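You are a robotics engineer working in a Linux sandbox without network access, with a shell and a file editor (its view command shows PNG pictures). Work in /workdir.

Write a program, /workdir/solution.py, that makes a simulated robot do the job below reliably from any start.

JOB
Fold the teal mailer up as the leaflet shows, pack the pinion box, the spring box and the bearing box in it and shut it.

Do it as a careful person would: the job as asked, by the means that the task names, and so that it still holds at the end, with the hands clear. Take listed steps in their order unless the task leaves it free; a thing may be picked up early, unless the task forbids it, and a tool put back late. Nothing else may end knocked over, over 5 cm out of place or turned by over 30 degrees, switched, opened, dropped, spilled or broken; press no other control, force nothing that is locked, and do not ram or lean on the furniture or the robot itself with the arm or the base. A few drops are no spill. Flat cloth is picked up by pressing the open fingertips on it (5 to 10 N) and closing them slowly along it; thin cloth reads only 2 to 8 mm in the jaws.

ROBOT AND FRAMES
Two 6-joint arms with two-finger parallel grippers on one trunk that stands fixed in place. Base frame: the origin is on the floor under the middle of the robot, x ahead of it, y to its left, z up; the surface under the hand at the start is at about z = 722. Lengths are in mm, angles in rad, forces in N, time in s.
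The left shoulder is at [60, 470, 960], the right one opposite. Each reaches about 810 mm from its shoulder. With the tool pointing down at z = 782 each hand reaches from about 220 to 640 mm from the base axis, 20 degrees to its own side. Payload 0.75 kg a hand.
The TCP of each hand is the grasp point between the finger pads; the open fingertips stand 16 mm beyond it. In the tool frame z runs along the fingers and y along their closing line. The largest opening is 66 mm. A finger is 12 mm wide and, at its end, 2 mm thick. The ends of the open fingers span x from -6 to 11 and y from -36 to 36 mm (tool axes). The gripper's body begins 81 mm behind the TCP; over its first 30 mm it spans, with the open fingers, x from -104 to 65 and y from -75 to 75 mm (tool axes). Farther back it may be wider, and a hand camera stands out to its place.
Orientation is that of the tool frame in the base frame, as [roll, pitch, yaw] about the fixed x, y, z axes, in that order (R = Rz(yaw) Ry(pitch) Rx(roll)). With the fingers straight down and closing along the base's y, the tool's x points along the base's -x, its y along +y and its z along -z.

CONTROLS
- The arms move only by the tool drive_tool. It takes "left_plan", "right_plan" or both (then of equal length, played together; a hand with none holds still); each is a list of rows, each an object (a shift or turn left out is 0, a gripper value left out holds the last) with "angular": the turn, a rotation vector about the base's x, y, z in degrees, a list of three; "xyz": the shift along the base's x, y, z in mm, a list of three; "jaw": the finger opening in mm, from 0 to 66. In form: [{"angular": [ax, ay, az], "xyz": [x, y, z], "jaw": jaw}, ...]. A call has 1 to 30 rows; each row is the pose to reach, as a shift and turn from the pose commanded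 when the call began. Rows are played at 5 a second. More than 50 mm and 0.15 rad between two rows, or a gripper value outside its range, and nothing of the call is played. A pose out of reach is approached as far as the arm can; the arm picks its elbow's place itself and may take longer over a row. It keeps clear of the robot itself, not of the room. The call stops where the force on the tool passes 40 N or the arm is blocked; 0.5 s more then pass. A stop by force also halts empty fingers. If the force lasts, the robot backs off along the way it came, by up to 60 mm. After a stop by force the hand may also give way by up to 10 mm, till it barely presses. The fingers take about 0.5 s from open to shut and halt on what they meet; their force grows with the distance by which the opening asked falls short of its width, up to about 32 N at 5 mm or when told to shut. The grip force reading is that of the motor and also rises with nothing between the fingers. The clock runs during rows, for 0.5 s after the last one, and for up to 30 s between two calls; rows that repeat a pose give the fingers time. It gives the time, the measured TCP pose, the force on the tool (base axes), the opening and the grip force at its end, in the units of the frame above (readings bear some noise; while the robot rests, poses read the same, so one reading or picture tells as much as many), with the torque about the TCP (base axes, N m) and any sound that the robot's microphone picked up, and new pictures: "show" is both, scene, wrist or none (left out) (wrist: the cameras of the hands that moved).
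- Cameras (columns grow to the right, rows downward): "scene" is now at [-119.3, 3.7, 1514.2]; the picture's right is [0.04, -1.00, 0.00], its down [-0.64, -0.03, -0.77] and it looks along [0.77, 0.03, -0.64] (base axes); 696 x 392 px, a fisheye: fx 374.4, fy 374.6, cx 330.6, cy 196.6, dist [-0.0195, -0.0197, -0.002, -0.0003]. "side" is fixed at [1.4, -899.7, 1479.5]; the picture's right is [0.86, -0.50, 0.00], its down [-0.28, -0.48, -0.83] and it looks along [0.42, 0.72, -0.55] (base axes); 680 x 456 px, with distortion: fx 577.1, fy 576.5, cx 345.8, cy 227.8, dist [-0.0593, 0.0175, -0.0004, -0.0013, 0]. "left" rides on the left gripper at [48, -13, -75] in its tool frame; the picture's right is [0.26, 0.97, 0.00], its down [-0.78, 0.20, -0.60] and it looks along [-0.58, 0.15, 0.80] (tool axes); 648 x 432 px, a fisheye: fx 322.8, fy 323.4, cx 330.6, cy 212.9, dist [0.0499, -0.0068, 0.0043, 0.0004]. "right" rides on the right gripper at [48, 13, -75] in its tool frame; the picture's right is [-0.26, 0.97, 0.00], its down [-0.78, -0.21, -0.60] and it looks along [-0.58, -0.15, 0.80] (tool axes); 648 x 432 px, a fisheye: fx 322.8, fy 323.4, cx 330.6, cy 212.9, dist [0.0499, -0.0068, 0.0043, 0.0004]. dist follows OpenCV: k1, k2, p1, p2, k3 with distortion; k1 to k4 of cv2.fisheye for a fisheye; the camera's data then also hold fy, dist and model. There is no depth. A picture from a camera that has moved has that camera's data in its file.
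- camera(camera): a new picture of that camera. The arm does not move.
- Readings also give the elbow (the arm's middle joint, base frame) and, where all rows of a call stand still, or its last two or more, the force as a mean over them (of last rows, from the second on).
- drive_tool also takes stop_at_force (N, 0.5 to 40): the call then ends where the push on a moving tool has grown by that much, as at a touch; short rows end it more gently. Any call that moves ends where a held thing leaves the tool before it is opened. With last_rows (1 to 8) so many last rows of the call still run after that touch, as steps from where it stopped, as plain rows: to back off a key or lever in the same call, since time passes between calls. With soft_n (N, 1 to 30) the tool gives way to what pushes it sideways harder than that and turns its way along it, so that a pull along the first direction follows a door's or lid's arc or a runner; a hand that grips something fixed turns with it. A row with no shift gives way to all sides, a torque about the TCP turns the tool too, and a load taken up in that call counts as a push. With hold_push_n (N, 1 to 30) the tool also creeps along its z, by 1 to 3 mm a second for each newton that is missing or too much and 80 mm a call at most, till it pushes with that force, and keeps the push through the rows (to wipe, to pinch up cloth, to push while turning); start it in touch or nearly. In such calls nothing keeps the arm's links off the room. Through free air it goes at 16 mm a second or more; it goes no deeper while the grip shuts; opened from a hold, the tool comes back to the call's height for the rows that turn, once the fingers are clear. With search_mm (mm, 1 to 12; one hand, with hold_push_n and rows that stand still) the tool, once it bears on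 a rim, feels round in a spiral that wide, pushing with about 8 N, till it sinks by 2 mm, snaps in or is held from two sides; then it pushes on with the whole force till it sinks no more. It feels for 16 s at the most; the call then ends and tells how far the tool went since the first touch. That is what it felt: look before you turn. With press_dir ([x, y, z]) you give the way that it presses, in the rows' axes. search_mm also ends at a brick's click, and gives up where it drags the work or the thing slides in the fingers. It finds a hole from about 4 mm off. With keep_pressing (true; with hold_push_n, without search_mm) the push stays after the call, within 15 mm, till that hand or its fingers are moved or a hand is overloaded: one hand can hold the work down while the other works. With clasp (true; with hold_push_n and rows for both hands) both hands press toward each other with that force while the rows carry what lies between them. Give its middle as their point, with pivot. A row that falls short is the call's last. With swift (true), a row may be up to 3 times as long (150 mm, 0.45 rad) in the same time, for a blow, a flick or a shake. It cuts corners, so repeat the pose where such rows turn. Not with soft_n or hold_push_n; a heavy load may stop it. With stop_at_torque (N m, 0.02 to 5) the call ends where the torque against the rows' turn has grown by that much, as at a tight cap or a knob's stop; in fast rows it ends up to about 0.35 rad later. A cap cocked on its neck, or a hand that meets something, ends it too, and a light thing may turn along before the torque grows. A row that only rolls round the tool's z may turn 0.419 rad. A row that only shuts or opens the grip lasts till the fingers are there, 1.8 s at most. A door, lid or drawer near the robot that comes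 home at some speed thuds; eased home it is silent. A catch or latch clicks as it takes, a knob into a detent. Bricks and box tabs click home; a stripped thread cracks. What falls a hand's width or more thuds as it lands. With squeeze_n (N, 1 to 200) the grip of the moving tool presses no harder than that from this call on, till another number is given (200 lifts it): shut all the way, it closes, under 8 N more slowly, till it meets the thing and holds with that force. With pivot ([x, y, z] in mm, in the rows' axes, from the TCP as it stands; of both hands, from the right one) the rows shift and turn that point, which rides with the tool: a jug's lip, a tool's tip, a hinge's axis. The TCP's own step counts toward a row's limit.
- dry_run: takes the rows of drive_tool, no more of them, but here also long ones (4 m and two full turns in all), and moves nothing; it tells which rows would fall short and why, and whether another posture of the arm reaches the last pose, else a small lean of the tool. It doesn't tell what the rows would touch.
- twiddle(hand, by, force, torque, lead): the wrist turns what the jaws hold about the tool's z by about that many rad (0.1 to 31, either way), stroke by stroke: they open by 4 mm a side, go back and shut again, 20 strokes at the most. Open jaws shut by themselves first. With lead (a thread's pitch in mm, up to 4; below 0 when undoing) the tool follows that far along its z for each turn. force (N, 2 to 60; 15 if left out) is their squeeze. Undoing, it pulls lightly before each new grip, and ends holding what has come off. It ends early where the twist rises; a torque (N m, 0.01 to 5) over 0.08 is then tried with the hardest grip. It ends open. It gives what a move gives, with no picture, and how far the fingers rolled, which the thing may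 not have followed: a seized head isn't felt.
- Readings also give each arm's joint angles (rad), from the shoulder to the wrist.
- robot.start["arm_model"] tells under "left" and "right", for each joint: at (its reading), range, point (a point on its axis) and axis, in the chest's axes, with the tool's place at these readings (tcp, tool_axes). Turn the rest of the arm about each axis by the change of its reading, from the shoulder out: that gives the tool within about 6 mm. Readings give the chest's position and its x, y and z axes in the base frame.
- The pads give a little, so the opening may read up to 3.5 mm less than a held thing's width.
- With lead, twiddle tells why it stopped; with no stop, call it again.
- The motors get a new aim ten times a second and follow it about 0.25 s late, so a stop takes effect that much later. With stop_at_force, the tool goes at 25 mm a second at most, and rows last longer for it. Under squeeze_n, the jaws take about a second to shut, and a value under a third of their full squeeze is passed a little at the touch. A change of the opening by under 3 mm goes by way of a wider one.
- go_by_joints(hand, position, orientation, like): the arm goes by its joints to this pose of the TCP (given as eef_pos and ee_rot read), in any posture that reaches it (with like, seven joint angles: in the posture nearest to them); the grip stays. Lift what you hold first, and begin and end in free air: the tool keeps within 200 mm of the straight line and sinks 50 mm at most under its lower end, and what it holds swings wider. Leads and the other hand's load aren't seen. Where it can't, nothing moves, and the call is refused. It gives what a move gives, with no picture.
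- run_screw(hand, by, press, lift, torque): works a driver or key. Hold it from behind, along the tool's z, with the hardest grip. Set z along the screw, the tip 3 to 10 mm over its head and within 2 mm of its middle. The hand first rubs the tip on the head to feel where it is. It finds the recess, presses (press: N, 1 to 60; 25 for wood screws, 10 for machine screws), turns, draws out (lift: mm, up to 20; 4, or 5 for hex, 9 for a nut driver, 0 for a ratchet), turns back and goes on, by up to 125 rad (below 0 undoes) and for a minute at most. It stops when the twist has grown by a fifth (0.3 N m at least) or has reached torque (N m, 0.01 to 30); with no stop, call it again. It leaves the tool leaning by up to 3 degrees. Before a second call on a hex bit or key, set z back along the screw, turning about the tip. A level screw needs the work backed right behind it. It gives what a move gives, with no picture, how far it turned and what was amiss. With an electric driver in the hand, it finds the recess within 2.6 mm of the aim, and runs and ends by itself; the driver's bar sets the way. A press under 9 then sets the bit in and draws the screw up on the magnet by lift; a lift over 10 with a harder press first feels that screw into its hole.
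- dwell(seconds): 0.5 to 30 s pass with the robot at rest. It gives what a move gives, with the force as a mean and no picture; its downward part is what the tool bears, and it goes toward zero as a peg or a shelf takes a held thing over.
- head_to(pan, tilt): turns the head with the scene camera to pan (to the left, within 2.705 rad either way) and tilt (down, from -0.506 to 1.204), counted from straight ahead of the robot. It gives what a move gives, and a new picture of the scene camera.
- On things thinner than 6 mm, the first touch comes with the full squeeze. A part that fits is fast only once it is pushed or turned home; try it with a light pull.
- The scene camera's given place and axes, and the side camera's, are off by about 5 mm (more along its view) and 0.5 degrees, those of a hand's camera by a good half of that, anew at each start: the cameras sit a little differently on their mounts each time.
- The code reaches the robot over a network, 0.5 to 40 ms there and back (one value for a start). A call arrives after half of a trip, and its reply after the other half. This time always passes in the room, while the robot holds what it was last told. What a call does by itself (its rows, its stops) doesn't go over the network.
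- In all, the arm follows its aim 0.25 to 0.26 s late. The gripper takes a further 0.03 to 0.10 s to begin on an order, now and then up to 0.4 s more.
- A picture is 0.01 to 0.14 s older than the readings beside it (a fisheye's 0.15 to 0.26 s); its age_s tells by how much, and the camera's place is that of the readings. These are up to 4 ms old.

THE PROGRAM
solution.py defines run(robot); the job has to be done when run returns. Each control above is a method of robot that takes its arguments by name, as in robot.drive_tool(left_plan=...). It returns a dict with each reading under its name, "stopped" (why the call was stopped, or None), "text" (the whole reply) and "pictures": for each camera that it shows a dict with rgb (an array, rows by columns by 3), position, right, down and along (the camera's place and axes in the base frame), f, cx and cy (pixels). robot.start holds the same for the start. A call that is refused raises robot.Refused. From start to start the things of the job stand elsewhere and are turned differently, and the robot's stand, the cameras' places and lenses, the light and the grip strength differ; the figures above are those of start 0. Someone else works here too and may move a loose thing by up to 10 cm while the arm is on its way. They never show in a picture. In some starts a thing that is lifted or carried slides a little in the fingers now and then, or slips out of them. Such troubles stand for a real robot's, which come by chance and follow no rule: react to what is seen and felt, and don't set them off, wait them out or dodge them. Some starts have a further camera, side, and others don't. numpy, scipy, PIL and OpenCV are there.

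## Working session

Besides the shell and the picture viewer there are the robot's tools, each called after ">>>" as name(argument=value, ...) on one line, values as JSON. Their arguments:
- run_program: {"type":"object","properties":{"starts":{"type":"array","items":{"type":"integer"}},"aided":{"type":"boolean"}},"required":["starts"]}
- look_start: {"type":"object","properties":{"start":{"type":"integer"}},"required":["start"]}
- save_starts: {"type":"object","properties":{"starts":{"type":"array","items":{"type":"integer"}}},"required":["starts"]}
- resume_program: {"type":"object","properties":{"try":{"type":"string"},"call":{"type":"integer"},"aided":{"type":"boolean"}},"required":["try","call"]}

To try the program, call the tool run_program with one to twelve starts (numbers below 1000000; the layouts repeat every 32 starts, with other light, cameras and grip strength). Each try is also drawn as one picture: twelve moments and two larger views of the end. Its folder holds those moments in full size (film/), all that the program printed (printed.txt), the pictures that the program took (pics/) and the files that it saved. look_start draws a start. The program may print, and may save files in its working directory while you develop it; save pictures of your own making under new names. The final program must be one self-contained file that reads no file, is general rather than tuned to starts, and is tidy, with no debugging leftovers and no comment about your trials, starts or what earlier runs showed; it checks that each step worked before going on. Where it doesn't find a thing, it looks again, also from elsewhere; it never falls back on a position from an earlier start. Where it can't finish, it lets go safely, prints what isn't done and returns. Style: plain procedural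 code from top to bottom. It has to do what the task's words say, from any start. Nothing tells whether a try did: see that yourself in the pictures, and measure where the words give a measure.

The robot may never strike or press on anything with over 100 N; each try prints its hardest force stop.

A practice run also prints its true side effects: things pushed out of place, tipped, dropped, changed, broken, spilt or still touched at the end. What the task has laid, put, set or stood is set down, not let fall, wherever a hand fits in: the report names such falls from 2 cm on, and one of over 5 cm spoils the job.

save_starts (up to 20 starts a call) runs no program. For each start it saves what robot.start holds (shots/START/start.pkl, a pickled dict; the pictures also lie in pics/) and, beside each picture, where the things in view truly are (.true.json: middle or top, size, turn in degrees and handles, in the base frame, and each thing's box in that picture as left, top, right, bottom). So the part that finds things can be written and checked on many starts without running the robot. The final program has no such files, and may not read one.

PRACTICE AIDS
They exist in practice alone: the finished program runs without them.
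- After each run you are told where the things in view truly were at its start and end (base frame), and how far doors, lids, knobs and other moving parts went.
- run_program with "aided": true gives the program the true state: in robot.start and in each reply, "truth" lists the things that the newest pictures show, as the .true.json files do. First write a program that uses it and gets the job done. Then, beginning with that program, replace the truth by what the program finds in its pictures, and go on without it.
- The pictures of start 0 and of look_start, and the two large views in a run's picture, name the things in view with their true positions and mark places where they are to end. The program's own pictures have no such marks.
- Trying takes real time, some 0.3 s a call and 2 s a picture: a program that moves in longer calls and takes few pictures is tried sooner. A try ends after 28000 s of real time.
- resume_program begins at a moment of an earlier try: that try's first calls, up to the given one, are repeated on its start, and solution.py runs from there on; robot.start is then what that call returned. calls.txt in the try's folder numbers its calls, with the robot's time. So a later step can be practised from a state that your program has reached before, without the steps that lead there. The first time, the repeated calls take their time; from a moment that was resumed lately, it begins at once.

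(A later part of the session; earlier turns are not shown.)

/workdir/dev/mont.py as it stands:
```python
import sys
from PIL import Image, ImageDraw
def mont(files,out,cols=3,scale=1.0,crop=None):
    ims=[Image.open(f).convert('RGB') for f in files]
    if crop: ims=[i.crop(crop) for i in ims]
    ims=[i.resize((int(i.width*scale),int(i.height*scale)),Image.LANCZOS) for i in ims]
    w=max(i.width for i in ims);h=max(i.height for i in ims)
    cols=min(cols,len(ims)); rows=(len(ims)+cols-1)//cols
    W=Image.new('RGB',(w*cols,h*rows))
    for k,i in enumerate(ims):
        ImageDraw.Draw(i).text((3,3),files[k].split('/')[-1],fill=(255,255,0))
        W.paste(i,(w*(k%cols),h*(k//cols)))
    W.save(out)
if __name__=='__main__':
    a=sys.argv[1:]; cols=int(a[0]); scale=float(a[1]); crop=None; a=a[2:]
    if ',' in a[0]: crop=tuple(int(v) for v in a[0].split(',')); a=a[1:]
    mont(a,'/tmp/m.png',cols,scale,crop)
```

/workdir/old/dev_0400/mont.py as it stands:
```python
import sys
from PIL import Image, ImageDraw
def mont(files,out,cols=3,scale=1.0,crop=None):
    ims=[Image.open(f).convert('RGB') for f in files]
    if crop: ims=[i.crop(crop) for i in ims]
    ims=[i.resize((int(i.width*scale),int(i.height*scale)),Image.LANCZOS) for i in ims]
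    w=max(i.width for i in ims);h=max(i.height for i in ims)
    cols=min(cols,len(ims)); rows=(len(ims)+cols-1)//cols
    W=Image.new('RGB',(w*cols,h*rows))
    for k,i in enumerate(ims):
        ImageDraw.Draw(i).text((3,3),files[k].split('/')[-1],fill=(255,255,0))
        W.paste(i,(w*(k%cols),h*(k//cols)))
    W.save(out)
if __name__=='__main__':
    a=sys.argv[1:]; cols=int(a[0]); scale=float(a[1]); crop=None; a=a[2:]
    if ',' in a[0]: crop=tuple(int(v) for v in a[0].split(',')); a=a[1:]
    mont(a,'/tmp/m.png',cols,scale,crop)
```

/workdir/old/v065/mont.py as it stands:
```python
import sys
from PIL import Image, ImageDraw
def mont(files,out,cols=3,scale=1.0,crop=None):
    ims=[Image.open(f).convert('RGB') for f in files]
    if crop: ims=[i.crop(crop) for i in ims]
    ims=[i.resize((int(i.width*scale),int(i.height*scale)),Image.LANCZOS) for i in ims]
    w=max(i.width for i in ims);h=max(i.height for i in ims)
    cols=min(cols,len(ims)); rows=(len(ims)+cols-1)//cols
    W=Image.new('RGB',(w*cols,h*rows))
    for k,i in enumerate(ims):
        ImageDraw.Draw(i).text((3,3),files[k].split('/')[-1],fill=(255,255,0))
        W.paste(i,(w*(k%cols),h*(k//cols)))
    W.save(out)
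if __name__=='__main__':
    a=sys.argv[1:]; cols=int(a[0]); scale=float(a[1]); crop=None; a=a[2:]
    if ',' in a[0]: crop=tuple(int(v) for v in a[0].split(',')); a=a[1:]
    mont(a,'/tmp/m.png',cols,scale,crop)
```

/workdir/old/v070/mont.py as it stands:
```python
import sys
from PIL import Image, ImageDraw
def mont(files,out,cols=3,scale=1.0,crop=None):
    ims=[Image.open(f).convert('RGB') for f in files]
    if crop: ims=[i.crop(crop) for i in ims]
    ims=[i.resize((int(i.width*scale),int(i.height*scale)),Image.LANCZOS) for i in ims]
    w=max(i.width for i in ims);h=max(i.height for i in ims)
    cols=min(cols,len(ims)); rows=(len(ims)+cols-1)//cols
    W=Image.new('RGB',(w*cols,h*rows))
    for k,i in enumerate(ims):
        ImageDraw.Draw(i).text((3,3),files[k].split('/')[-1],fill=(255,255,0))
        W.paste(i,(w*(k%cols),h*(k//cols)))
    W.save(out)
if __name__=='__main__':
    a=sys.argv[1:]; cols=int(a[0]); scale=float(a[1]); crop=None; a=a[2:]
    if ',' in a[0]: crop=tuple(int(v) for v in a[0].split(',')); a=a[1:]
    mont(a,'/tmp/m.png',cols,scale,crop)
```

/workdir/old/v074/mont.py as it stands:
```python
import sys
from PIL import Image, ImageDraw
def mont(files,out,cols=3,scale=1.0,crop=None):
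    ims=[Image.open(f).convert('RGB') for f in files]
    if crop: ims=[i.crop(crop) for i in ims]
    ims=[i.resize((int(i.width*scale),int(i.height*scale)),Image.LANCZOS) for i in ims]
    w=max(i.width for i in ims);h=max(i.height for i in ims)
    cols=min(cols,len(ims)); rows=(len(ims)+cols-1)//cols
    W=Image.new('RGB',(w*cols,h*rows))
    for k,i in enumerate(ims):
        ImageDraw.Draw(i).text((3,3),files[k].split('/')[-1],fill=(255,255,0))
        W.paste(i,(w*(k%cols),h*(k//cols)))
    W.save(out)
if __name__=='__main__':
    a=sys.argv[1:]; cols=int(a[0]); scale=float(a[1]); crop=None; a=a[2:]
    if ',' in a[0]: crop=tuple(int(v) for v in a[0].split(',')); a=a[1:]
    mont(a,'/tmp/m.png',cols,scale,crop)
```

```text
truly, at the start (base frame, mm): teal mailer middle [358.0, 141.0, 723.0], turned -82.0 degrees; pinion box middle [353.0, -134.0, 734.0], turned -89.0 degrees; teal mailer inside top [362.0, 142.0, 725.0], turned -82.0 degrees; spring box middle [433.0, -132.0, 734.0], turned -89.0 degrees; bearing box middle [511.0, -130.0, 734.0], turned -89.0 degrees; order tray middle [433.0, -132.0, 728.0], turned -89.0 degrees; teal mailer front wall middle [278.0, 130.0, 723.0], turned to 0.0 degrees (shut 90.0, open 0.0); teal mailer right inner wall middle [384.0, -38.0, 723.0], turned to -0.0 degrees (shut 90.0, open 0.0); teal mailer right wall top middle [379.0, -5.0, 723.0], turned to -0.0 degrees (shut 90.0, open 0.0); teal mailer left front ear middle [264.0, 231.0, 723.0], turned to -0.0 degrees (shut 90.0, open 0.0); teal mailer left outer wall middle [342.0, 254.0, 723.0], turned to -0.0 degrees (shut 90.0, open 0.0); teal mailer right front ear middle [293.0, 28.0, 723.0], turned to -0.0 degrees (shut 90.0, open 0.0); teal mailer back wall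 middle [440.0, 153.0, 723.0], turned to -0.0 degrees (shut 90.0, open 0.0); teal mailer right outer wall middle [374.0, 28.0, 723.0], turned to -0.0 degrees (shut 90.0, open 0.0); teal mailer left wall top middle [338.0, 288.0, 723.0], turned to -0.0 degrees (shut 90.0, open 0.0); teal mailer left back ear middle [424.0, 254.0, 723.0], turned to 0.0 degrees (shut 90.0, open 0.0)
truly, at the end (base frame, mm): teal mailer middle [384.0, 103.0, 723.0], turned -88.0 degrees; pinion box middle [385.0, 104.0, 733.0], turned -178.0 degrees; teal mailer inside top [388.0, 103.0, 725.0], turned -88.0 degrees; spring box middle [394.0, 102.0, 749.0], turned -179.0 degrees; bearing box middle [391.0, 104.0, 765.0], turned -179.0 degrees; teal mailer left wall top middle [382.0, 183.0, 784.0], turned to 92.8 degrees (shut 90.0, open 0.0); teal mailer left outer wall middle [382.0, 186.0, 754.0], turned to 89.6 degrees (shut 90.0, open 0.0); teal mailer left front ear middle [352.0, 182.0, 753.0], turned to 89.4 degrees (shut 90.0, open 0.0); teal mailer left lid wing middle [383.0, 172.0, 760.0], turned to 95.9 degrees (shut 90.0, open 0.0); teal mailer left inner wall middle [382.0, 179.0, 755.0], turned to 86.5 degrees (shut 90.0, open 0.0); teal mailer left back ear middle [410.0, 184.0, 752.0], turned to 89.5 degrees (shut 90.0, open 0.0); green club t-shirt middle [417.0, -344.0, 748.0], its own corners (two of the hem, then the upper outer ends) [[523.0, -395.0, 724.0], [429.0, -300.0, 724.0], [426.0, -331.0, 728.0], [461.0, -433.0, 723.0]], the middle of its top edge [351.0, -328.0, 726.0], 22% lying open; teal mailer lid middle [384.0, 103.0, 782.0], turned to 91.2 degrees (shut 90.0, open 0.0); order tray middle [433.0, -132.0, 728.0], turned -89.0 degrees; teal mailer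 tuck flap middle [335.0, 101.0, 753.0], turned to 88.4 degrees (shut 90.0, open 0.0); teal mailer front wall middle [331.0, 101.0, 754.0], turned to 87.6 degrees (shut 90.0, open 0.0)
truly, parts that move: teal mailer front wall turns from 90 (shut) to 0 (open) degrees: 0 at the start, 0 to 159.1 on the way, 87.6 at the end; teal mailer right inner wall turns from 90 (shut) to 0 (open) degrees: -0 at the start, -0 to 110 on the way, 84.9 at the end; teal mailer right wall top turns from 90 (shut) to 0 (open) degrees: -0 at the start, -0.3 to 99.1 on the way, 94.4 at the end; teal mailer left front ear turns from 90 (shut) to 0 (open) degrees: -0 at the start, -70.3 to 148.7 on the way, 89.4 at the end; teal mailer left outer wall turns from 90 (shut) to 0 (open) degrees: -0 at the start, -0.2 to 90.7 on the way, 89.6 at the end; teal mailer right front ear turns from 90 (shut) to 0 (open) degrees: -0 at the start, -70.3 to 153.2 on the way, 89.4 at the end; teal mailer back wall turns from 90 (shut) to 0 (open) degrees: -0 at the start, -0.1 to 157.9 on the way, 91.3 at the end; teal mailer right outer wall turns from 90 (shut) to 0 (open) degrees: -0 at the start, -0.2 to 90.4 on the way, 89.6 at the end
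The mailer is folded, packed and shut.

start 330: the program ran to its end; ended at 1069 s after 608 calls; force stops 0; side effects: none; picture: runs/104_start330/film.png
truly, at the start (base frame, mm): teal mailer middle [315.0, 118.0, 723.0], turned -113.0 degrees; pinion box middle [337.0, -171.0, 734.0], turned -94.0 degrees; teal mailer inside top [319.0, 116.0, 725.0], turned -113.0 degrees; spring box middle [417.0, -177.0, 734.0], turned -94.0 degrees; bearing box middle [495.0, -182.0, 734.0], turned -94.0 degrees; teal mailer back wall middle [391.0, 85.0, 723.0], turned to -0.0 degrees (shut 90.0, open 0.0); order tray middle [417.0, -177.0, 728.0], turned -94.0 degrees; teal mailer front wall middle [240.0, 150.0, 723.0], turned to 0.0 degrees (shut 90.0, open 0.0); teal mailer left outer wall middle [360.0, 222.0, 723.0], turned to -0.0 degrees (shut 90.0, open 0.0); teal mailer left back ear middle [429.0, 180.0, 723.0], turned to 0.0 degrees (shut 90.0, open 0.0); teal mailer right outer wall middle [270.0, 13.0, 723.0], turned to -0.0 degrees (shut 90.0, open 0.0); teal mailer right back ear middle [349.0, -8.0, 723.0], turned to 0.0 degrees (shut 90.0, open 0.0); teal mailer lid middle [464.0, 54.0, 723.0], turned to -0.0 degrees (shut 90.0, open 0.0); teal mailer left front ear middle [281.0, 243.0, 723.0], turned to -0.0 degrees (shut 90.0, open 0.0); teal mailer right front ear middle [201.0, 55.0, 723.0], turned to -0.0 degrees (shut 90.0, open 0.0); teal mailer left wall top middle [373.0, 254.0, 723.0], turned to -0.0 degrees (shut 90.0, open 0.0)
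truly, at the end (base frame, mm): teal mailer middle [380.0, 96.0, 723.0], turned -90.0 degrees; pinion box middle [383.0, 97.0, 733.0], turned -180.0 degrees; teal mailer inside top [384.0, 96.0, 725.0], turned -90.0 degrees; spring box middle [385.0, 100.0, 749.0], turned -179.0 degrees; bearing box middle [387.0, 101.0, 765.0], turned -180.0 degrees; teal mailer left wall top middle [380.0, 177.0, 784.0], turned to 92.9 degrees (shut 90.0, open 0.0); teal mailer left outer wall middle [380.0, 180.0, 754.0], turned to 89.6 degrees (shut 90.0, open 0.0); teal mailer left lid wing middle [381.0, 166.0, 760.0], turned to 95.9 degrees (shut 90.0, open 0.0); teal mailer left front ear middle [350.0, 177.0, 753.0], turned to 89.4 degrees (shut 90.0, open 0.0); teal mailer left inner wall middle [380.0, 173.0, 754.0], turned to 86.4 degrees (shut 90.0, open 0.0); teal mailer left back ear middle [409.0, 177.0, 752.0], turned to 89.5 degrees (shut 90.0, open 0.0); green club t-shirt middle [367.0, -393.0, 748.0], its own corners (two of the hem, then the upper outer ends) [[474.0, -445.0, 724.0], [379.0, -350.0, 724.0], [376.0, -381.0, 728.0], [411.0, -482.0, 723.0]], the middle of its top edge [301.0, -378.0, 726.0], 22% lying open; order tray middle [417.0, -177.0, 728.0], turned -94.0 degrees; teal mailer lid middle [380.0, 96.0, 782.0], turned to 91.1 degrees (shut 90.0, open 0.0); orange club t-shirt middle [364.0, 457.0, 745.0], its own corners (two of the hem, then the upper outer ends) [[256.0, 515.0, 724.0], [350.0, 420.0, 724.0], [356.0, 449.0, 726.0], [319.0, 552.0, 723.0]], the middle of its top edge [430.0, 447.0, 726.0], 22% lying open; teal mailer tuck flap middle [331.0, 97.0, 753.0], turned to 88.4 degrees (shut 90.0, open 0.0)
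truly, parts that move: teal mailer back wall turns from 90 (shut) to 0 (open) degrees: -0 at the start, -0.1 to 153.4 on the way, 91.3 at the end; teal mailer front wall turns from 90 (shut) to 0 (open) degrees: 0 at the start, 0 to 159.8 on the way, 88.4 at the end; teal mailer left outer wall turns from 90 (shut) to 0 (open) degrees: -0 at the start, -0.2 to 90.4 on the way, 89.6 at the end; teal mailer left back ear turns from 90 (shut) to 0 (open) degrees: 0 at the start, -52.6 to 140.9 on the way, 89.5 at the end; teal mailer right outer wall turns from 90 (shut) to 0 (open) degrees: -0 at the start, -0.3 to 90.4 on the way, 89.6 at the end; teal mailer right back ear turns from 90 (shut) to 0 (open) degrees: 0 at the start, -52.6 to 152.1 on the way, 89.5 at the end; teal mailer lid turns from 90 (shut) to 0 (open) degrees: -0 at the start, -13.7 to 91.4 on the way, 91.1 at the end; teal mailer left front ear turns from 90 (shut) to 0 (open) degrees: -0 at the start, -73.1 to 147.1 on the way, 89.4 at the end
The mailer is folded, packed and shut.

start 332: the program ran to its end; ended at 1002 s after 560 calls; force stops 0; side effects: none; picture: runs/104_start332/film.png
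truly, at the start (base frame, mm): teal mailer middle [305.0, 69.0, 723.0], turned -112.0 degrees; pinion box middle [343.0, -190.0, 734.0], turned -92.0 degrees; teal mailer inside top [308.0, 68.0, 725.0], turned -112.0 degrees; spring box middle [423.0, -193.0, 734.0], turned -92.0 degrees; bearing box middle [501.0, -195.0, 734.0], turned -92.0 degrees; teal mailer back wall middle [381.0, 38.0, 723.0], turned to -0.0 degrees (shut 90.0, open 0.0); teal mailer left back ear middle [418.0, 134.0, 723.0], turned to 0.0 degrees (shut 90.0, open 0.0); teal mailer left outer wall middle [348.0, 175.0, 723.0], turned to -0.0 degrees (shut 90.0, open 0.0); teal mailer front wall middle [229.0, 100.0, 723.0], turned to 0.0 degrees (shut 90.0, open 0.0); teal mailer right back ear middle [341.0, -56.0, 723.0], turned to 0.0 degrees (shut 90.0, open 0.0); teal mailer lid middle [455.0, 8.0, 723.0], turned to -0.0 degrees (shut 90.0, open 0.0); teal mailer right outer wall middle [262.0, -36.0, 723.0], turned to -0.0 degrees (shut 90.0, open 0.0); teal mailer left wall top middle [360.0, 206.0, 723.0], turned to -0.0 degrees (shut 90.0, open 0.0); teal mailer left front ear middle [269.0, 194.0, 723.0], turned to -0.0 degrees (shut 90.0, open 0.0); teal mailer left lid wing middle [491.0, 95.0, 723.0], turned to 0.0 degrees (shut 90.0, open 0.0); teal mailer right front ear middle [191.0, 5.0, 723.0], turned to -0.0 degrees (shut 90.0, open 0.0)
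truly, at the end (base frame, mm): teal mailer middle [386.0, 104.0, 723.0], turned -88.0 degrees; pinion box middle [391.0, 104.0, 733.0], turned -178.0 degrees; teal mailer inside top [390.0, 104.0, 725.0], turned -88.0 degrees; spring box middle [389.0, 105.0, 749.0], turned -177.0 degrees; bearing box middle [390.0, 104.0, 765.0], turned -177.0 degrees; teal mailer left wall top middle [383.0, 184.0, 784.0], turned to 92.9 degrees (shut 90.0, open 0.0); teal mailer left outer wall middle [383.0, 187.0, 754.0], turned to 89.6 degrees (shut 90.0, open 0.0); teal mailer left front ear middle [353.0, 183.0, 753.0], turned to 89.4 degrees (shut 90.0, open 0.0); teal mailer left lid wing middle [385.0, 174.0, 760.0], turned to 95.8 degrees (shut 90.0, open 0.0); teal mailer left inner wall middle [383.0, 180.0, 755.0], turned to 86.5 degrees (shut 90.0, open 0.0); teal mailer left back ear middle [412.0, 185.0, 752.0], turned to 89.5 degrees (shut 90.0, open 0.0); order tray middle [426.0, -191.0, 728.0], turned -92.0 degrees; green club t-shirt middle [367.0, -394.0, 748.0], its own corners (two of the hem, then the upper outer ends) [[473.0, -445.0, 724.0], [379.0, -350.0, 724.0], [376.0, -381.0, 728.0], [411.0, -483.0, 723.0]], the middle of its top edge [301.0, -378.0, 726.0], 22% lying open; teal mailer lid middle [386.0, 104.0, 782.0], turned to 91.1 degrees (shut 90.0, open 0.0); orange club t-shirt middle [364.0, 458.0, 745.0], its own corners (two of the hem, then the upper outer ends) [[256.0, 515.0, 724.0], [350.0, 420.0, 724.0], [355.0, 449.0, 726.0], [319.0, 552.0, 723.0]], the middle of its top edge [430.0, 447.0, 726.0], 22% lying open; teal mailer tuck flap middle [337.0, 102.0, 753.0], turned to 88.4 degrees (shut 90.0, open 0.0)
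truly, parts that move: teal mailer back wall turns from 90 (shut) to 0 (open) degrees: -0 at the start, -0 to 157.1 on the way, 91.3 at the end; teal mailer left back ear turns from 90 (shut) to 0 (open) degrees: 0 at the start, -60.6 to 145.4 on the way, 89.5 at the end; teal mailer left outer wall turns from 90 (shut) to 0 (open) degrees: -0 at the start, -0.2 to 91.6 on the way, 89.6 at the end; teal mailer front wall turns from 90 (shut) to 0 (open) degrees: 0 at the start, 0 to 159 on the way, 88 at the end; teal mailer right back ear turns from 90 (shut) to 0 (open) degrees: 0 at the start, -64.8 to 150 on the way, 89.5 at the end; teal mailer lid turns from 90 (shut) to 0 (open) degrees: -0 at the start, -20.1 to 91.4 on the way, 91.1 at the end; teal mailer right outer wall turns from 90 (shut) to 0 (open) degrees: -0 at the start, -0.2 to 90.4 on the way, 89.6 at the end; teal mailer left wall top turns from 90 (shut) to 0 (open) degrees: -0 at the start, -0 to 99.2 on the way, 92.9 at the end
The mailer is folded, packed and shut.

start 336: the program ran to its end; ended at 1741 s after 882 calls; force stops 0; side effects: none; picture: runs/104_start336/film.png
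truly, at the start (base frame, mm): teal mailer middle [292.0, 112.0, 723.0], turned -92.0 degrees; pinion box middle [548.0, -105.0, 734.0], turned 98.0 degrees; teal mailer inside top [296.0, 112.0, 725.0], turned -92.0 degrees; spring box middle [468.0, -116.0, 734.0], turned 98.0 degrees; bearing box middle [391.0, -126.0, 734.0], turned 98.0 degrees; teal mailer left back ear middle [376.0, 212.0, 723.0], turned to 0.0 degrees (shut 90.0, open 0.0); teal mailer back wall middle [374.0, 109.0, 723.0], turned to -0.0 degrees (shut 90.0, open 0.0); teal mailer left lid wing middle [457.0, 201.0, 723.0], turned to 0.0 degrees (shut 90.0, open 0.0); teal mailer lid middle [454.0, 107.0, 723.0], turned to -0.0 degrees (shut 90.0, open 0.0); teal mailer left outer wall middle [295.0, 226.0, 723.0], turned to -0.0 degrees (shut 90.0, open 0.0); teal mailer left wall top middle [296.0, 260.0, 723.0], turned to -0.0 degrees (shut 90.0, open 0.0); teal mailer left inner wall middle [298.0, 293.0, 723.0], turned to -0.0 degrees (shut 90.0, open 0.0); teal mailer tuck flap middle [531.0, 104.0, 723.0], turned to -0.0 degrees (shut 90.0, open 0.0); teal mailer right back ear middle [369.0, 7.0, 723.0], turned to 0.0 degrees (shut 90.0, open 0.0); teal mailer right lid wing middle [451.0, 12.0, 723.0], turned to 0.0 degrees (shut 90.0, open 0.0); teal mailer left front ear middle [214.0, 217.0, 723.0], turned to -0.0 degrees (shut 90.0, open 0.0)
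truly, at the end (base frame, mm): teal mailer middle [365.0, 81.0, 723.0], turned -1.0 degrees; pinion box middle [363.0, 88.0, 733.0], turned 89.0 degrees; teal mailer inside top [365.0, 85.0, 725.0], turned -1.0 degrees; spring box middle [468.0, -116.0, 734.0], turned 98.0 degrees; bearing box middle [390.0, -126.0, 734.0], turned 98.0 degrees; teal mailer tuck flap middle [366.0, 141.0, 911.0], turned to 0.8 degrees (shut 90.0, open 0.0); teal mailer lid middle [366.0, 135.0, 834.0], turned to -5.4 degrees (shut 90.0, open 0.0); teal mailer left lid wing middle [271.0, 136.0, 834.0], turned to 0.1 degrees (shut 90.0, open 0.0); teal mailer right lid wing middle [460.0, 138.0, 834.0], turned to -8.0 degrees (shut 90.0, open 0.0); green club t-shirt middle [317.0, -344.0, 748.0], its own corners (two of the hem, then the upper outer ends) [[423.0, -395.0, 724.0], [329.0, -300.0, 724.0], [326.0, -331.0, 728.0], [361.0, -433.0, 723.0]], the middle of its top edge [251.0, -328.0, 726.0], 22% lying open; teal mailer back wall middle [366.0, 132.0, 754.0], turned to 90.9 degrees (shut 90.0, open 0.0); teal mailer left wall top middle [285.0, 82.0, 784.0], turned to 94.7 degrees (shut 90.0, open 0.0); teal mailer left back ear middle [285.0, 110.0, 752.0], turned to 89.5 degrees (shut 90.0, open 0.0); teal mailer right wall top middle [445.0, 80.0, 784.0], turned to 93.8 degrees (shut 90.0, open 0.0); teal mailer right back ear middle [445.0, 108.0, 752.0], turned to 89.5 degrees (shut 90.0, open 0.0); order tray middle [467.0, -116.0, 728.0], turned 98.0 degrees
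truly, parts that move: teal mailer left back ear turns from 90 (shut) to 0 (open) degrees: 0 at the start, -60.3 to 148.9 on the way, 89.5 at the end; teal mailer back wall turns from 90 (shut) to 0 (open) degrees: -0 at the start, -0 to 157.4 on the way, 90.9 at the end; teal mailer left lid wing turns from 90 (shut) to 0 (open) degrees: 0 at the start, 0 to 0.2 on the way, 0.1 at the end; teal mailer lid turns from 90 (shut) to 0 (open) degrees: -0 at the start, -20.4 to 8.4 on the way, -5.4 at the end; teal mailer left outer wall turns from 90 (shut) to 0 (open) degrees: -0 at the start, -0.2 to 90.5 on the way, 89.6 at the end; teal mailer left wall top turns from 90 (shut) to 0 (open) degrees: -0 at the start, -0 to 98.7 on the way, 94.7 at the end; teal mailer left inner wall turns from 90 (shut) to 0 (open) degrees: -0 at the start, -0 to 110 on the way, 84.6 at the end; teal mailer tuck flap turns from 90 (shut) to 0 (open) degrees: -0 at the start, -0 to 1.7 on the way, 0.8 at the end
Trying again: the spring box cannot be gripped
Trying again: the spring box cannot be gripped
Trying again: the spring box cannot be gripped
Trying again: the spring box cannot be gripped
Trying again: the spring box cannot be gripped
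Trouble with packing the spring box: the spring box does not arrive in the mailer
Trying again: the spring box cannot be gripped
Trying again: the spring box cannot be gripped
Trying again: the spring box cannot be gripped
Trying again: the spring box cannot be gripped
Trying again: the spring box cannot be gripped
Trouble with packing the spring box: the spring box does not arrive in the mailer
Not done: packing the spring box; packing the bearing box; turning it back; the right wing; the left wing; shutting the lid

start 338: the program ran to its end; ended at 992 s after 540 calls; force stops 0; side effects: none; picture: runs/104_start338/film.png
truly, at the start (base frame, mm): teal mailer middle [306.0, 141.0, 723.0], turned -98.0 degrees; pinion box middle [403.0, -162.0, 734.0], turned -89.0 degrees; teal mailer inside top [310.0, 140.0, 725.0], turned -98.0 degrees; spring box middle [483.0, -162.0, 734.0], turned -89.0 degrees; bearing box middle [561.0, -161.0, 734.0], turned -89.0 degrees; teal mailer back wall middle [387.0, 129.0, 723.0], turned to -0.0 degrees (shut 90.0, open 0.0); teal mailer right back ear middle [371.0, 28.0, 723.0], turned to 0.0 degrees (shut 90.0, open 0.0); teal mailer right outer wall middle [290.0, 28.0, 723.0], turned to -0.0 degrees (shut 90.0, open 0.0); teal mailer front wall middle [225.0, 152.0, 723.0], turned to 0.0 degrees (shut 90.0, open 0.0); teal mailer left back ear middle [399.0, 231.0, 723.0], turned to 0.0 degrees (shut 90.0, open 0.0); teal mailer left outer wall middle [321.0, 253.0, 723.0], turned to -0.0 degrees (shut 90.0, open 0.0); teal mailer lid middle [466.0, 118.0, 723.0], turned to -0.0 degrees (shut 90.0, open 0.0); teal mailer right wall top middle [285.0, -6.0, 723.0], turned to -0.0 degrees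 (shut 90.0, open 0.0); teal mailer right front ear middle [212.0, 50.0, 723.0], turned to -0.0 degrees (shut 90.0, open 0.0); teal mailer right inner wall middle [281.0, -39.0, 723.0], turned to -0.0 degrees (shut 90.0, open 0.0); teal mailer left front ear middle [240.0, 253.0, 723.0], turned to -0.0 degrees (shut 90.0, open 0.0)
truly, at the end (base frame, mm): teal mailer middle [387.0, 102.0, 723.0], turned -89.0 degrees; pinion box middle [392.0, 105.0, 733.0], turned -178.0 degrees; teal mailer inside top [391.0, 102.0, 725.0], turned -89.0 degrees; spring box middle [391.0, 102.0, 749.0], turned -176.0 degrees; bearing box middle [389.0, 102.0, 765.0], turned -178.0 degrees; teal mailer left wall top middle [385.0, 182.0, 784.0], turned to 92.8 degrees (shut 90.0, open 0.0); teal mailer left lid wing middle [386.0, 173.0, 760.0], turned to 91.7 degrees (shut 90.0, open 0.0); teal mailer left outer wall middle [385.0, 185.0, 754.0], turned to 89.6 degrees (shut 90.0, open 0.0); teal mailer left front ear middle [354.0, 181.0, 754.0], turned to 89.4 degrees (shut 90.0, open 0.0); teal mailer left inner wall middle [385.0, 178.0, 755.0], turned to 86.5 degrees (shut 90.0, open 0.0); teal mailer left back ear middle [413.0, 183.0, 752.0], turned to 89.5 degrees (shut 90.0, open 0.0); green club t-shirt middle [367.0, -394.0, 748.0], its own corners (two of the hem, then the upper outer ends) [[473.0, -445.0, 724.0], [379.0, -350.0, 724.0], [376.0, -381.0, 728.0], [411.0, -483.0, 723.0]], the middle of its top edge [301.0, -378.0, 726.0], 22% lying open; teal mailer lid middle [387.0, 102.0, 782.0], turned to 91.0 degrees (shut 90.0, open 0.0); orange club t-shirt middle [364.0, 458.0, 745.0], its own corners (two of the hem, then the upper outer ends) [[256.0, 515.0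, 724.0], [350.0, 420.0, 724.0], [355.0, 448.0, 726.0], [319.0, 552.0, 723.0]], the middle of its top edge [430.0, 447.0, 726.0], 22% lying open; order tray middle [484.0, -161.0, 728.0], turned -89.0 degrees; teal mailer tuck flap middle [338.0, 101.0, 754.0], turned to 88.5 degrees (shut 90.0, open 0.0)
truly, parts that move: teal mailer back wall turns from 90 (shut) to 0 (open) degrees: -0 at the start, -0.2 to 157.4 on the way, 91.3 at the end; teal mailer right back ear turns from 90 (shut) to 0 (open) degrees: 0 at the start, -66 to 146.5 on the way, 89.5 at the end; teal mailer right outer wall turns from 90 (shut) to 0 (open) degrees: -0 at the start, -0.2 to 90.4 on the way, 89.6 at the end; teal mailer front wall turns from 90 (shut) to 0 (open) degrees: 0 at the start, 0 to 159.8 on the way, 87.3 at the end; teal mailer left back ear turns from 90 (shut) to 0 (open) degrees: 0 at the start, -61.6 to 146.4 on the way, 89.5 at the end; teal mailer left outer wall turns from 90 (shut) to 0 (open) degrees: -0 at the start, -0.2 to 90.5 on the way, 89.6 at the end; teal mailer lid turns from 90 (shut) to 0 (open) degrees: -0 at the start, -20.2 to 91.4 on the way, 91 at the end; teal mailer right wall top turns from 90 (shut) to 0 (open) degrees: -0 at the start, -0 to 99.3 on the way, 94.9 at the end
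The mailer is folded, packed and shut.

start 340: the program ran to its end; ended at 1063 s after 602 calls; force stops 0; side effects: none; picture: runs/104_start340/film.png
truly, at the start (base frame, mm): teal mailer middle [353.0, 222.0, 723.0], turned -118.0 degrees; pinion box middle [430.0, -85.0, 734.0], turned -77.0 degrees; teal mailer inside top [356.0, 220.0, 725.0], turned -118.0 degrees; spring box middle [507.0, -66.0, 734.0], turned -77.0 degrees; bearing box middle [583.0, -48.0, 734.0], turned -77.0 degrees; teal mailer right inner wall middle [268.0, 62.0, 723.0], turned to -0.0 degrees (shut 90.0, open 0.0); teal mailer right outer wall middle [299.0, 121.0, 723.0], turned to -0.0 degrees (shut 90.0, open 0.0); order tray middle [507.0, -66.0, 728.0], turned -77.0 degrees; teal mailer right front ear middle [233.0, 169.0, 723.0], turned to -0.0 degrees (shut 90.0, open 0.0); teal mailer right wall top middle [283.0, 91.0, 723.0], turned to -0.0 degrees (shut 90.0, open 0.0); teal mailer front wall middle [281.0, 260.0, 723.0], turned to 0.0 degrees (shut 90.0, open 0.0); teal mailer right back ear middle [376.0, 94.0, 723.0], turned to 0.0 degrees (shut 90.0, open 0.0); teal mailer right lid wing middle [452.0, 63.0, 723.0], turned to 0.0 degrees (shut 90.0, open 0.0); teal mailer back wall middle [425.0, 183.0, 723.0], turned to -0.0 degrees (shut 90.0, open 0.0); green club t-shirt middle [417.0, -294.0, 748.0], its own corners (two of the hem, then the upper outer ends) [[523.0, -345.0, 724.0], [429.0, -250.0, 724.0], [426.0, -281.0, 728.0], [461.0, -383.0, 723.0]], the middle of its top edge [351.0, -278.0, 726.0], 22% lying open; teal mailer left outer wall middle [406.0, 323.0, 723.0], turned to -0.0 degrees (shut 90.0, open 0.0)
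truly, at the end (base frame, mm): teal mailer middle [389.0, 91.0, 724.0], turned -91.0 degrees; pinion box middle [397.0, 87.0, 733.0], turned -179.0 degrees; teal mailer inside top [393.0, 90.0, 725.0], turned -91.0 degrees; spring box middle [397.0, 88.0, 749.0], turned 179.0 degrees; bearing box middle [398.0, 90.0, 765.0], turned -179.0 degrees; teal mailer left wall top middle [389.0, 171.0, 784.0], turned to 92.1 degrees (shut 90.0, open 0.0); green club t-shirt middle [417.0, -294.0, 748.0], its own corners (two of the hem, then the upper outer ends) [[523.0, -345.0, 724.0], [429.0, -250.0, 724.0], [426.0, -281.0, 728.0], [461.0, -383.0, 723.0]], the middle of its top edge [351.0, -278.0, 726.0], 22% lying open; teal mailer left front ear middle [359.0, 171.0, 754.0], turned to 89.4 degrees (shut 90.0, open 0.0); teal mailer left outer wall middle [389.0, 174.0, 754.0], turned to 89.5 degrees (shut 90.0, open 0.0); teal mailer left lid wing middle [390.0, 160.0, 760.0], turned to 95.3 degrees (shut 90.0, open 0.0); teal mailer left inner wall middle [389.0, 167.0, 755.0], turned to 87.2 degrees (shut 90.0, open 0.0); teal mailer left back ear middle [418.0, 170.0, 752.0], turned to 89.5 degrees (shut 90.0, open 0.0); teal mailer lid middle [389.0, 91.0, 782.0], turned to 91.1 degrees (shut 90.0, open 0.0); teal mailer tuck flap middle [340.0, 91.0, 753.0], turned to 88.4 degrees (shut 90.0, open 0.0); teal mailer front wall middle [335.0, 91.0, 754.0], turned to 86.6 degrees (shut 90.0, open 0.0); teal mailer back wall middle [439.0, 90.0, 754.0], turned to 91.3 degrees (shut 90.0, open 0.0)
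truly, parts that move: teal mailer right inner wall turns from 90 (shut) to 0 (open) degrees: -0 at the start, -0 to 111.4 on the way, 84.4 at the end; teal mailer right outer wall turns from 90 (shut) to 0 (open) degrees: -0 at the start, -0.2 to 90.4 on the way, 89.6 at the end; teal mailer right front ear turns from 90 (shut) to 0 (open) degrees: -0 at the start, -68.4 to 156.9 on the way, 90 at the end; teal mailer right wall top turns from 90 (shut) to 0 (open) degrees: -0 at the start, -0 to 98.2 on the way, 94.9 at the end; teal mailer front wall turns from 90 (shut) to 0 (open) degrees: 0 at the start, 0 to 158.3 on the way, 86.6 at the end; teal mailer right back ear turns from 90 (shut) to 0 (open) degrees: 0 at the start, -69 to 149.8 on the way, 89.5 at the end; teal mailer right lid wing turns from 90 (shut) to 0 (open) degrees: 0 at the start, -23.5 to 160.9 on the way, 95.9 at the end; teal mailer back wall turns from 90 (shut) to 0 (open) degrees: -0 at the start, -0.1 to 158.4 on the way, 91.3 at the end
The mailer is folded, packed and shut.

start 345: the program ran to its end; ended at 1044 s after 591 calls; force stops 0; side effects: none; picture: runs/104_start345/film.png
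truly, at the start (base frame, mm): teal mailer middle [399.0, 196.0, 723.0], turned -96.0 degrees; pinion box middle [271.0, -113.0, 734.0], turned -87.0 degrees; teal mailer inside top [403.0, 196.0, 725.0], turned -96.0 degrees; spring box middle [351.0, -110.0, 734.0], turned -87.0 degrees; bearing box middle [429.0, -106.0, 734.0], turned -87.0 degrees; teal mailer front wall middle [318.0, 205.0, 723.0], turned to 0.0 degrees (shut 90.0, open 0.0); teal mailer right outer wall middle [387.0, 83.0, 723.0], turned to -0.0 degrees (shut 90.0, open 0.0); teal mailer back wall middle [481.0, 188.0, 723.0], turned to -0.0 degrees (shut 90.0, open 0.0); teal mailer right front ear middle [308.0, 103.0, 723.0], turned to -0.0 degrees (shut 90.0, open 0.0); teal mailer right back ear middle [468.0, 86.0, 723.0], turned to 0.0 degrees (shut 90.0, open 0.0); teal mailer right wall top middle [384.0, 49.0, 723.0], turned to -0.0 degrees (shut 90.0, open 0.0); teal mailer left outer wall middle [411.0, 310.0, 723.0], turned to -0.0 degrees (shut 90.0, open 0.0); teal mailer left front ear middle [330.0, 307.0, 723.0], turned to -0.0 degrees (shut 90.0, open 0.0); teal mailer right inner wall middle [380.0, 16.0, 723.0], turned to -0.0 degrees (shut 90.0, open 0.0); teal mailer left back ear middle [490.0, 290.0, 723.0], turned to 0.0 degrees (shut 90.0, open 0.0); teal mailer left wall top middle [414.0, 343.0, 723.0], turned to -0.0 degrees (shut 90.0, open 0.0)
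truly, at the end (base frame, mm): teal mailer middle [387.0, 103.0, 724.0], turned -90.0 degrees; pinion box middle [388.0, 102.0, 733.0], turned 180.0 degrees; teal mailer inside top [391.0, 102.0, 725.0], turned -90.0 degrees; spring box middle [394.0, 102.0, 749.0], turned 180.0 degrees; bearing box middle [391.0, 106.0, 765.0], turned -179.0 degrees; teal mailer left wall top middle [387.0, 183.0, 784.0], turned to 93.1 degrees (shut 90.0, open 0.0); green club t-shirt middle [367.0, -294.0, 748.0], its own corners (two of the hem, then the upper outer ends) [[473.0, -345.0, 724.0], [379.0, -250.0, 724.0], [376.0, -281.0, 728.0], [411.0, -383.0, 723.0]], the middle of its top edge [301.0, -278.0, 726.0], 22% lying open; teal mailer left front ear middle [356.0, 183.0, 754.0], turned to 89.5 degrees (shut 90.0, open 0.0); teal mailer left outer wall middle [387.0, 186.0, 754.0], turned to 89.6 degrees (shut 90.0, open 0.0); teal mailer left lid wing middle [388.0, 172.0, 760.0], turned to 96.3 degrees (shut 90.0, open 0.0); teal mailer left inner wall middle [387.0, 179.0, 754.0], turned to 86.2 degrees (shut 90.0, open 0.0); teal mailer left back ear middle [416.0, 183.0, 752.0], turned to 89.5 degrees (shut 90.0, open 0.0); teal mailer lid middle [387.0, 103.0, 782.0], turned to 91.2 degrees (shut 90.0, open 0.0); order tray middle [351.0, -110.0, 728.0], turned -87.0 degrees; teal mailer front wall middle [333.0, 103.0, 754.0], turned to 86.0 degrees (shut 90.0, open 0.0); teal mailer tuck flap middle [338.0, 103.0, 753.0], turned to 88.3 degrees (shut 90.0, open 0.0)
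truly, parts that move: teal mailer front wall turns from 90 (shut) to 0 (open) degrees: 0 at the start, 0 to 160 on the way, 86 at the end; teal mailer right outer wall turns from 90 (shut) to 0 (open) degrees: -0 at the start, -1.2 to 90.4 on the way, 89.6 at the end; teal mailer back wall turns from 90 (shut) to 0 (open) degrees: -0 at the start, -0.2 to 158.1 on the way, 91.3 at the end; teal mailer right front ear turns from 90 (shut) to 0 (open) degrees: -0 at the start, -74 to 151.1 on the way, 89.4 at the end; teal mailer right back ear turns from 90 (shut) to 0 (open) degrees: 0 at the start, -68.1 to 143.3 on the way, 89.5 at the end; teal mailer right wall top turns from 90 (shut) to 0 (open) degrees: -0 at the start, -0 to 98.5 on the way, 95 at the end; teal mailer left outer wall turns from 90 (shut) to 0 (open) degrees: -0 at the start, -0.2 to 91.2 on the way, 89.6 at the end; teal mailer left front ear turns from 90 (shut) to 0 (open) degrees: -0 at the start, -74 to 156.4 on the way, 89.5 at the end
The mailer is folded, packed and shut.
```

```bash
cd /workdir; P=runs/104_start336/pics; ls $P | grep png | awk -F_ '$1>400' | head -50 | tr '\n' ' '; sed -n 385,470p runs/104_start336/calls.txt | awk '{printf "%s:%s ",$2,substr($4,1,3)}'; python3 dev/mont.py 3 0.8 $(ls $P/*.png | awk -F/ '{split($NF,a,"_"); if (a[1]>440) print}' | head -12)
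```

```text
401_left.png 406_scene.png 407_left.png 414_scene.png 415_left.png 416_right.png 418_scene.png 421_right.png 435_right.png 439_scene.png 440_left.png 442_scene.png 445_right.png 448_scene.png 451_right.png 454_scene.png 457_right.png 460_scene.png 463_right.png 466_scene.png 469_right.png 472_scene.png 475_right.png 478_scene.png 481_right.png 484_scene.png 486_scene.png 487_left.png 489_scene.png 492_right.png 495_scene.png 498_right.png 501_scene.png 504_right.png 507_scene.png 510_right.png 513_scene.png 516_right.png 519_scene.png 522_right.png 525_scene.png 528_right.png 531_scene.png 533_scene.png 534_left.png 536_scene.png 539_right.png 542_scene.png 545_right.png 548_scene.png 690.8:dwe 690.8:cam 696.8:dri 697.8:dwe 697.9:cam 699.1:dri 699.9:dri 700.8:dri 701.5:dri 702.9:dri 704.5:dri 705.7:dri 709.8:dri 710.6:dri 711.9:dri 714.3:dri 716.2:dri 717.3:dwe 717.3:cam 718.9:dri 724.8:dri 725.9:dwe 725.9:cam 726.0:cam 727.3:dwe 727.4:cam 733.3:dri 734.4:dwe 734.4:cam 740.4:dri 741.4:dwe 741.5:cam 747.4:dri 748.4:dwe 748.4:cam 754.4:dri 755.4:dwe 755.5:cam 761.4:dri 762.5:dwe 762.5:cam 768.4:dri 769.5:dwe 769.5:cam 775.4:dri 776.5:dwe 776.5:cam 782.5:dri 783.5:dwe 783.5:cam 789.5:dri 790.5:dwe 790.5:cam 796.6:dri 797.6:dwe 797.6:cam 803.7:dri 804.7:dwe 804.8:cam 810.8:dri 811.8:dwe 811.8:cam 817.8:dri 818.8:dwe 818.9:cam 824.9:dri 825.9:dwe 825.9:cam 827.2:dwe 827.2:cam 827.3:cam 828.6:dwe 828.6:cam 834.6:dri 835.7:dwe 835.7:cam 841.7:dri 842.7:dwe 842.8:cam 848.7:dri 849.8:dwe 849.8:cam 855.8:dri 856.8:dwe 856.8:cam 862.8:dri 
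```

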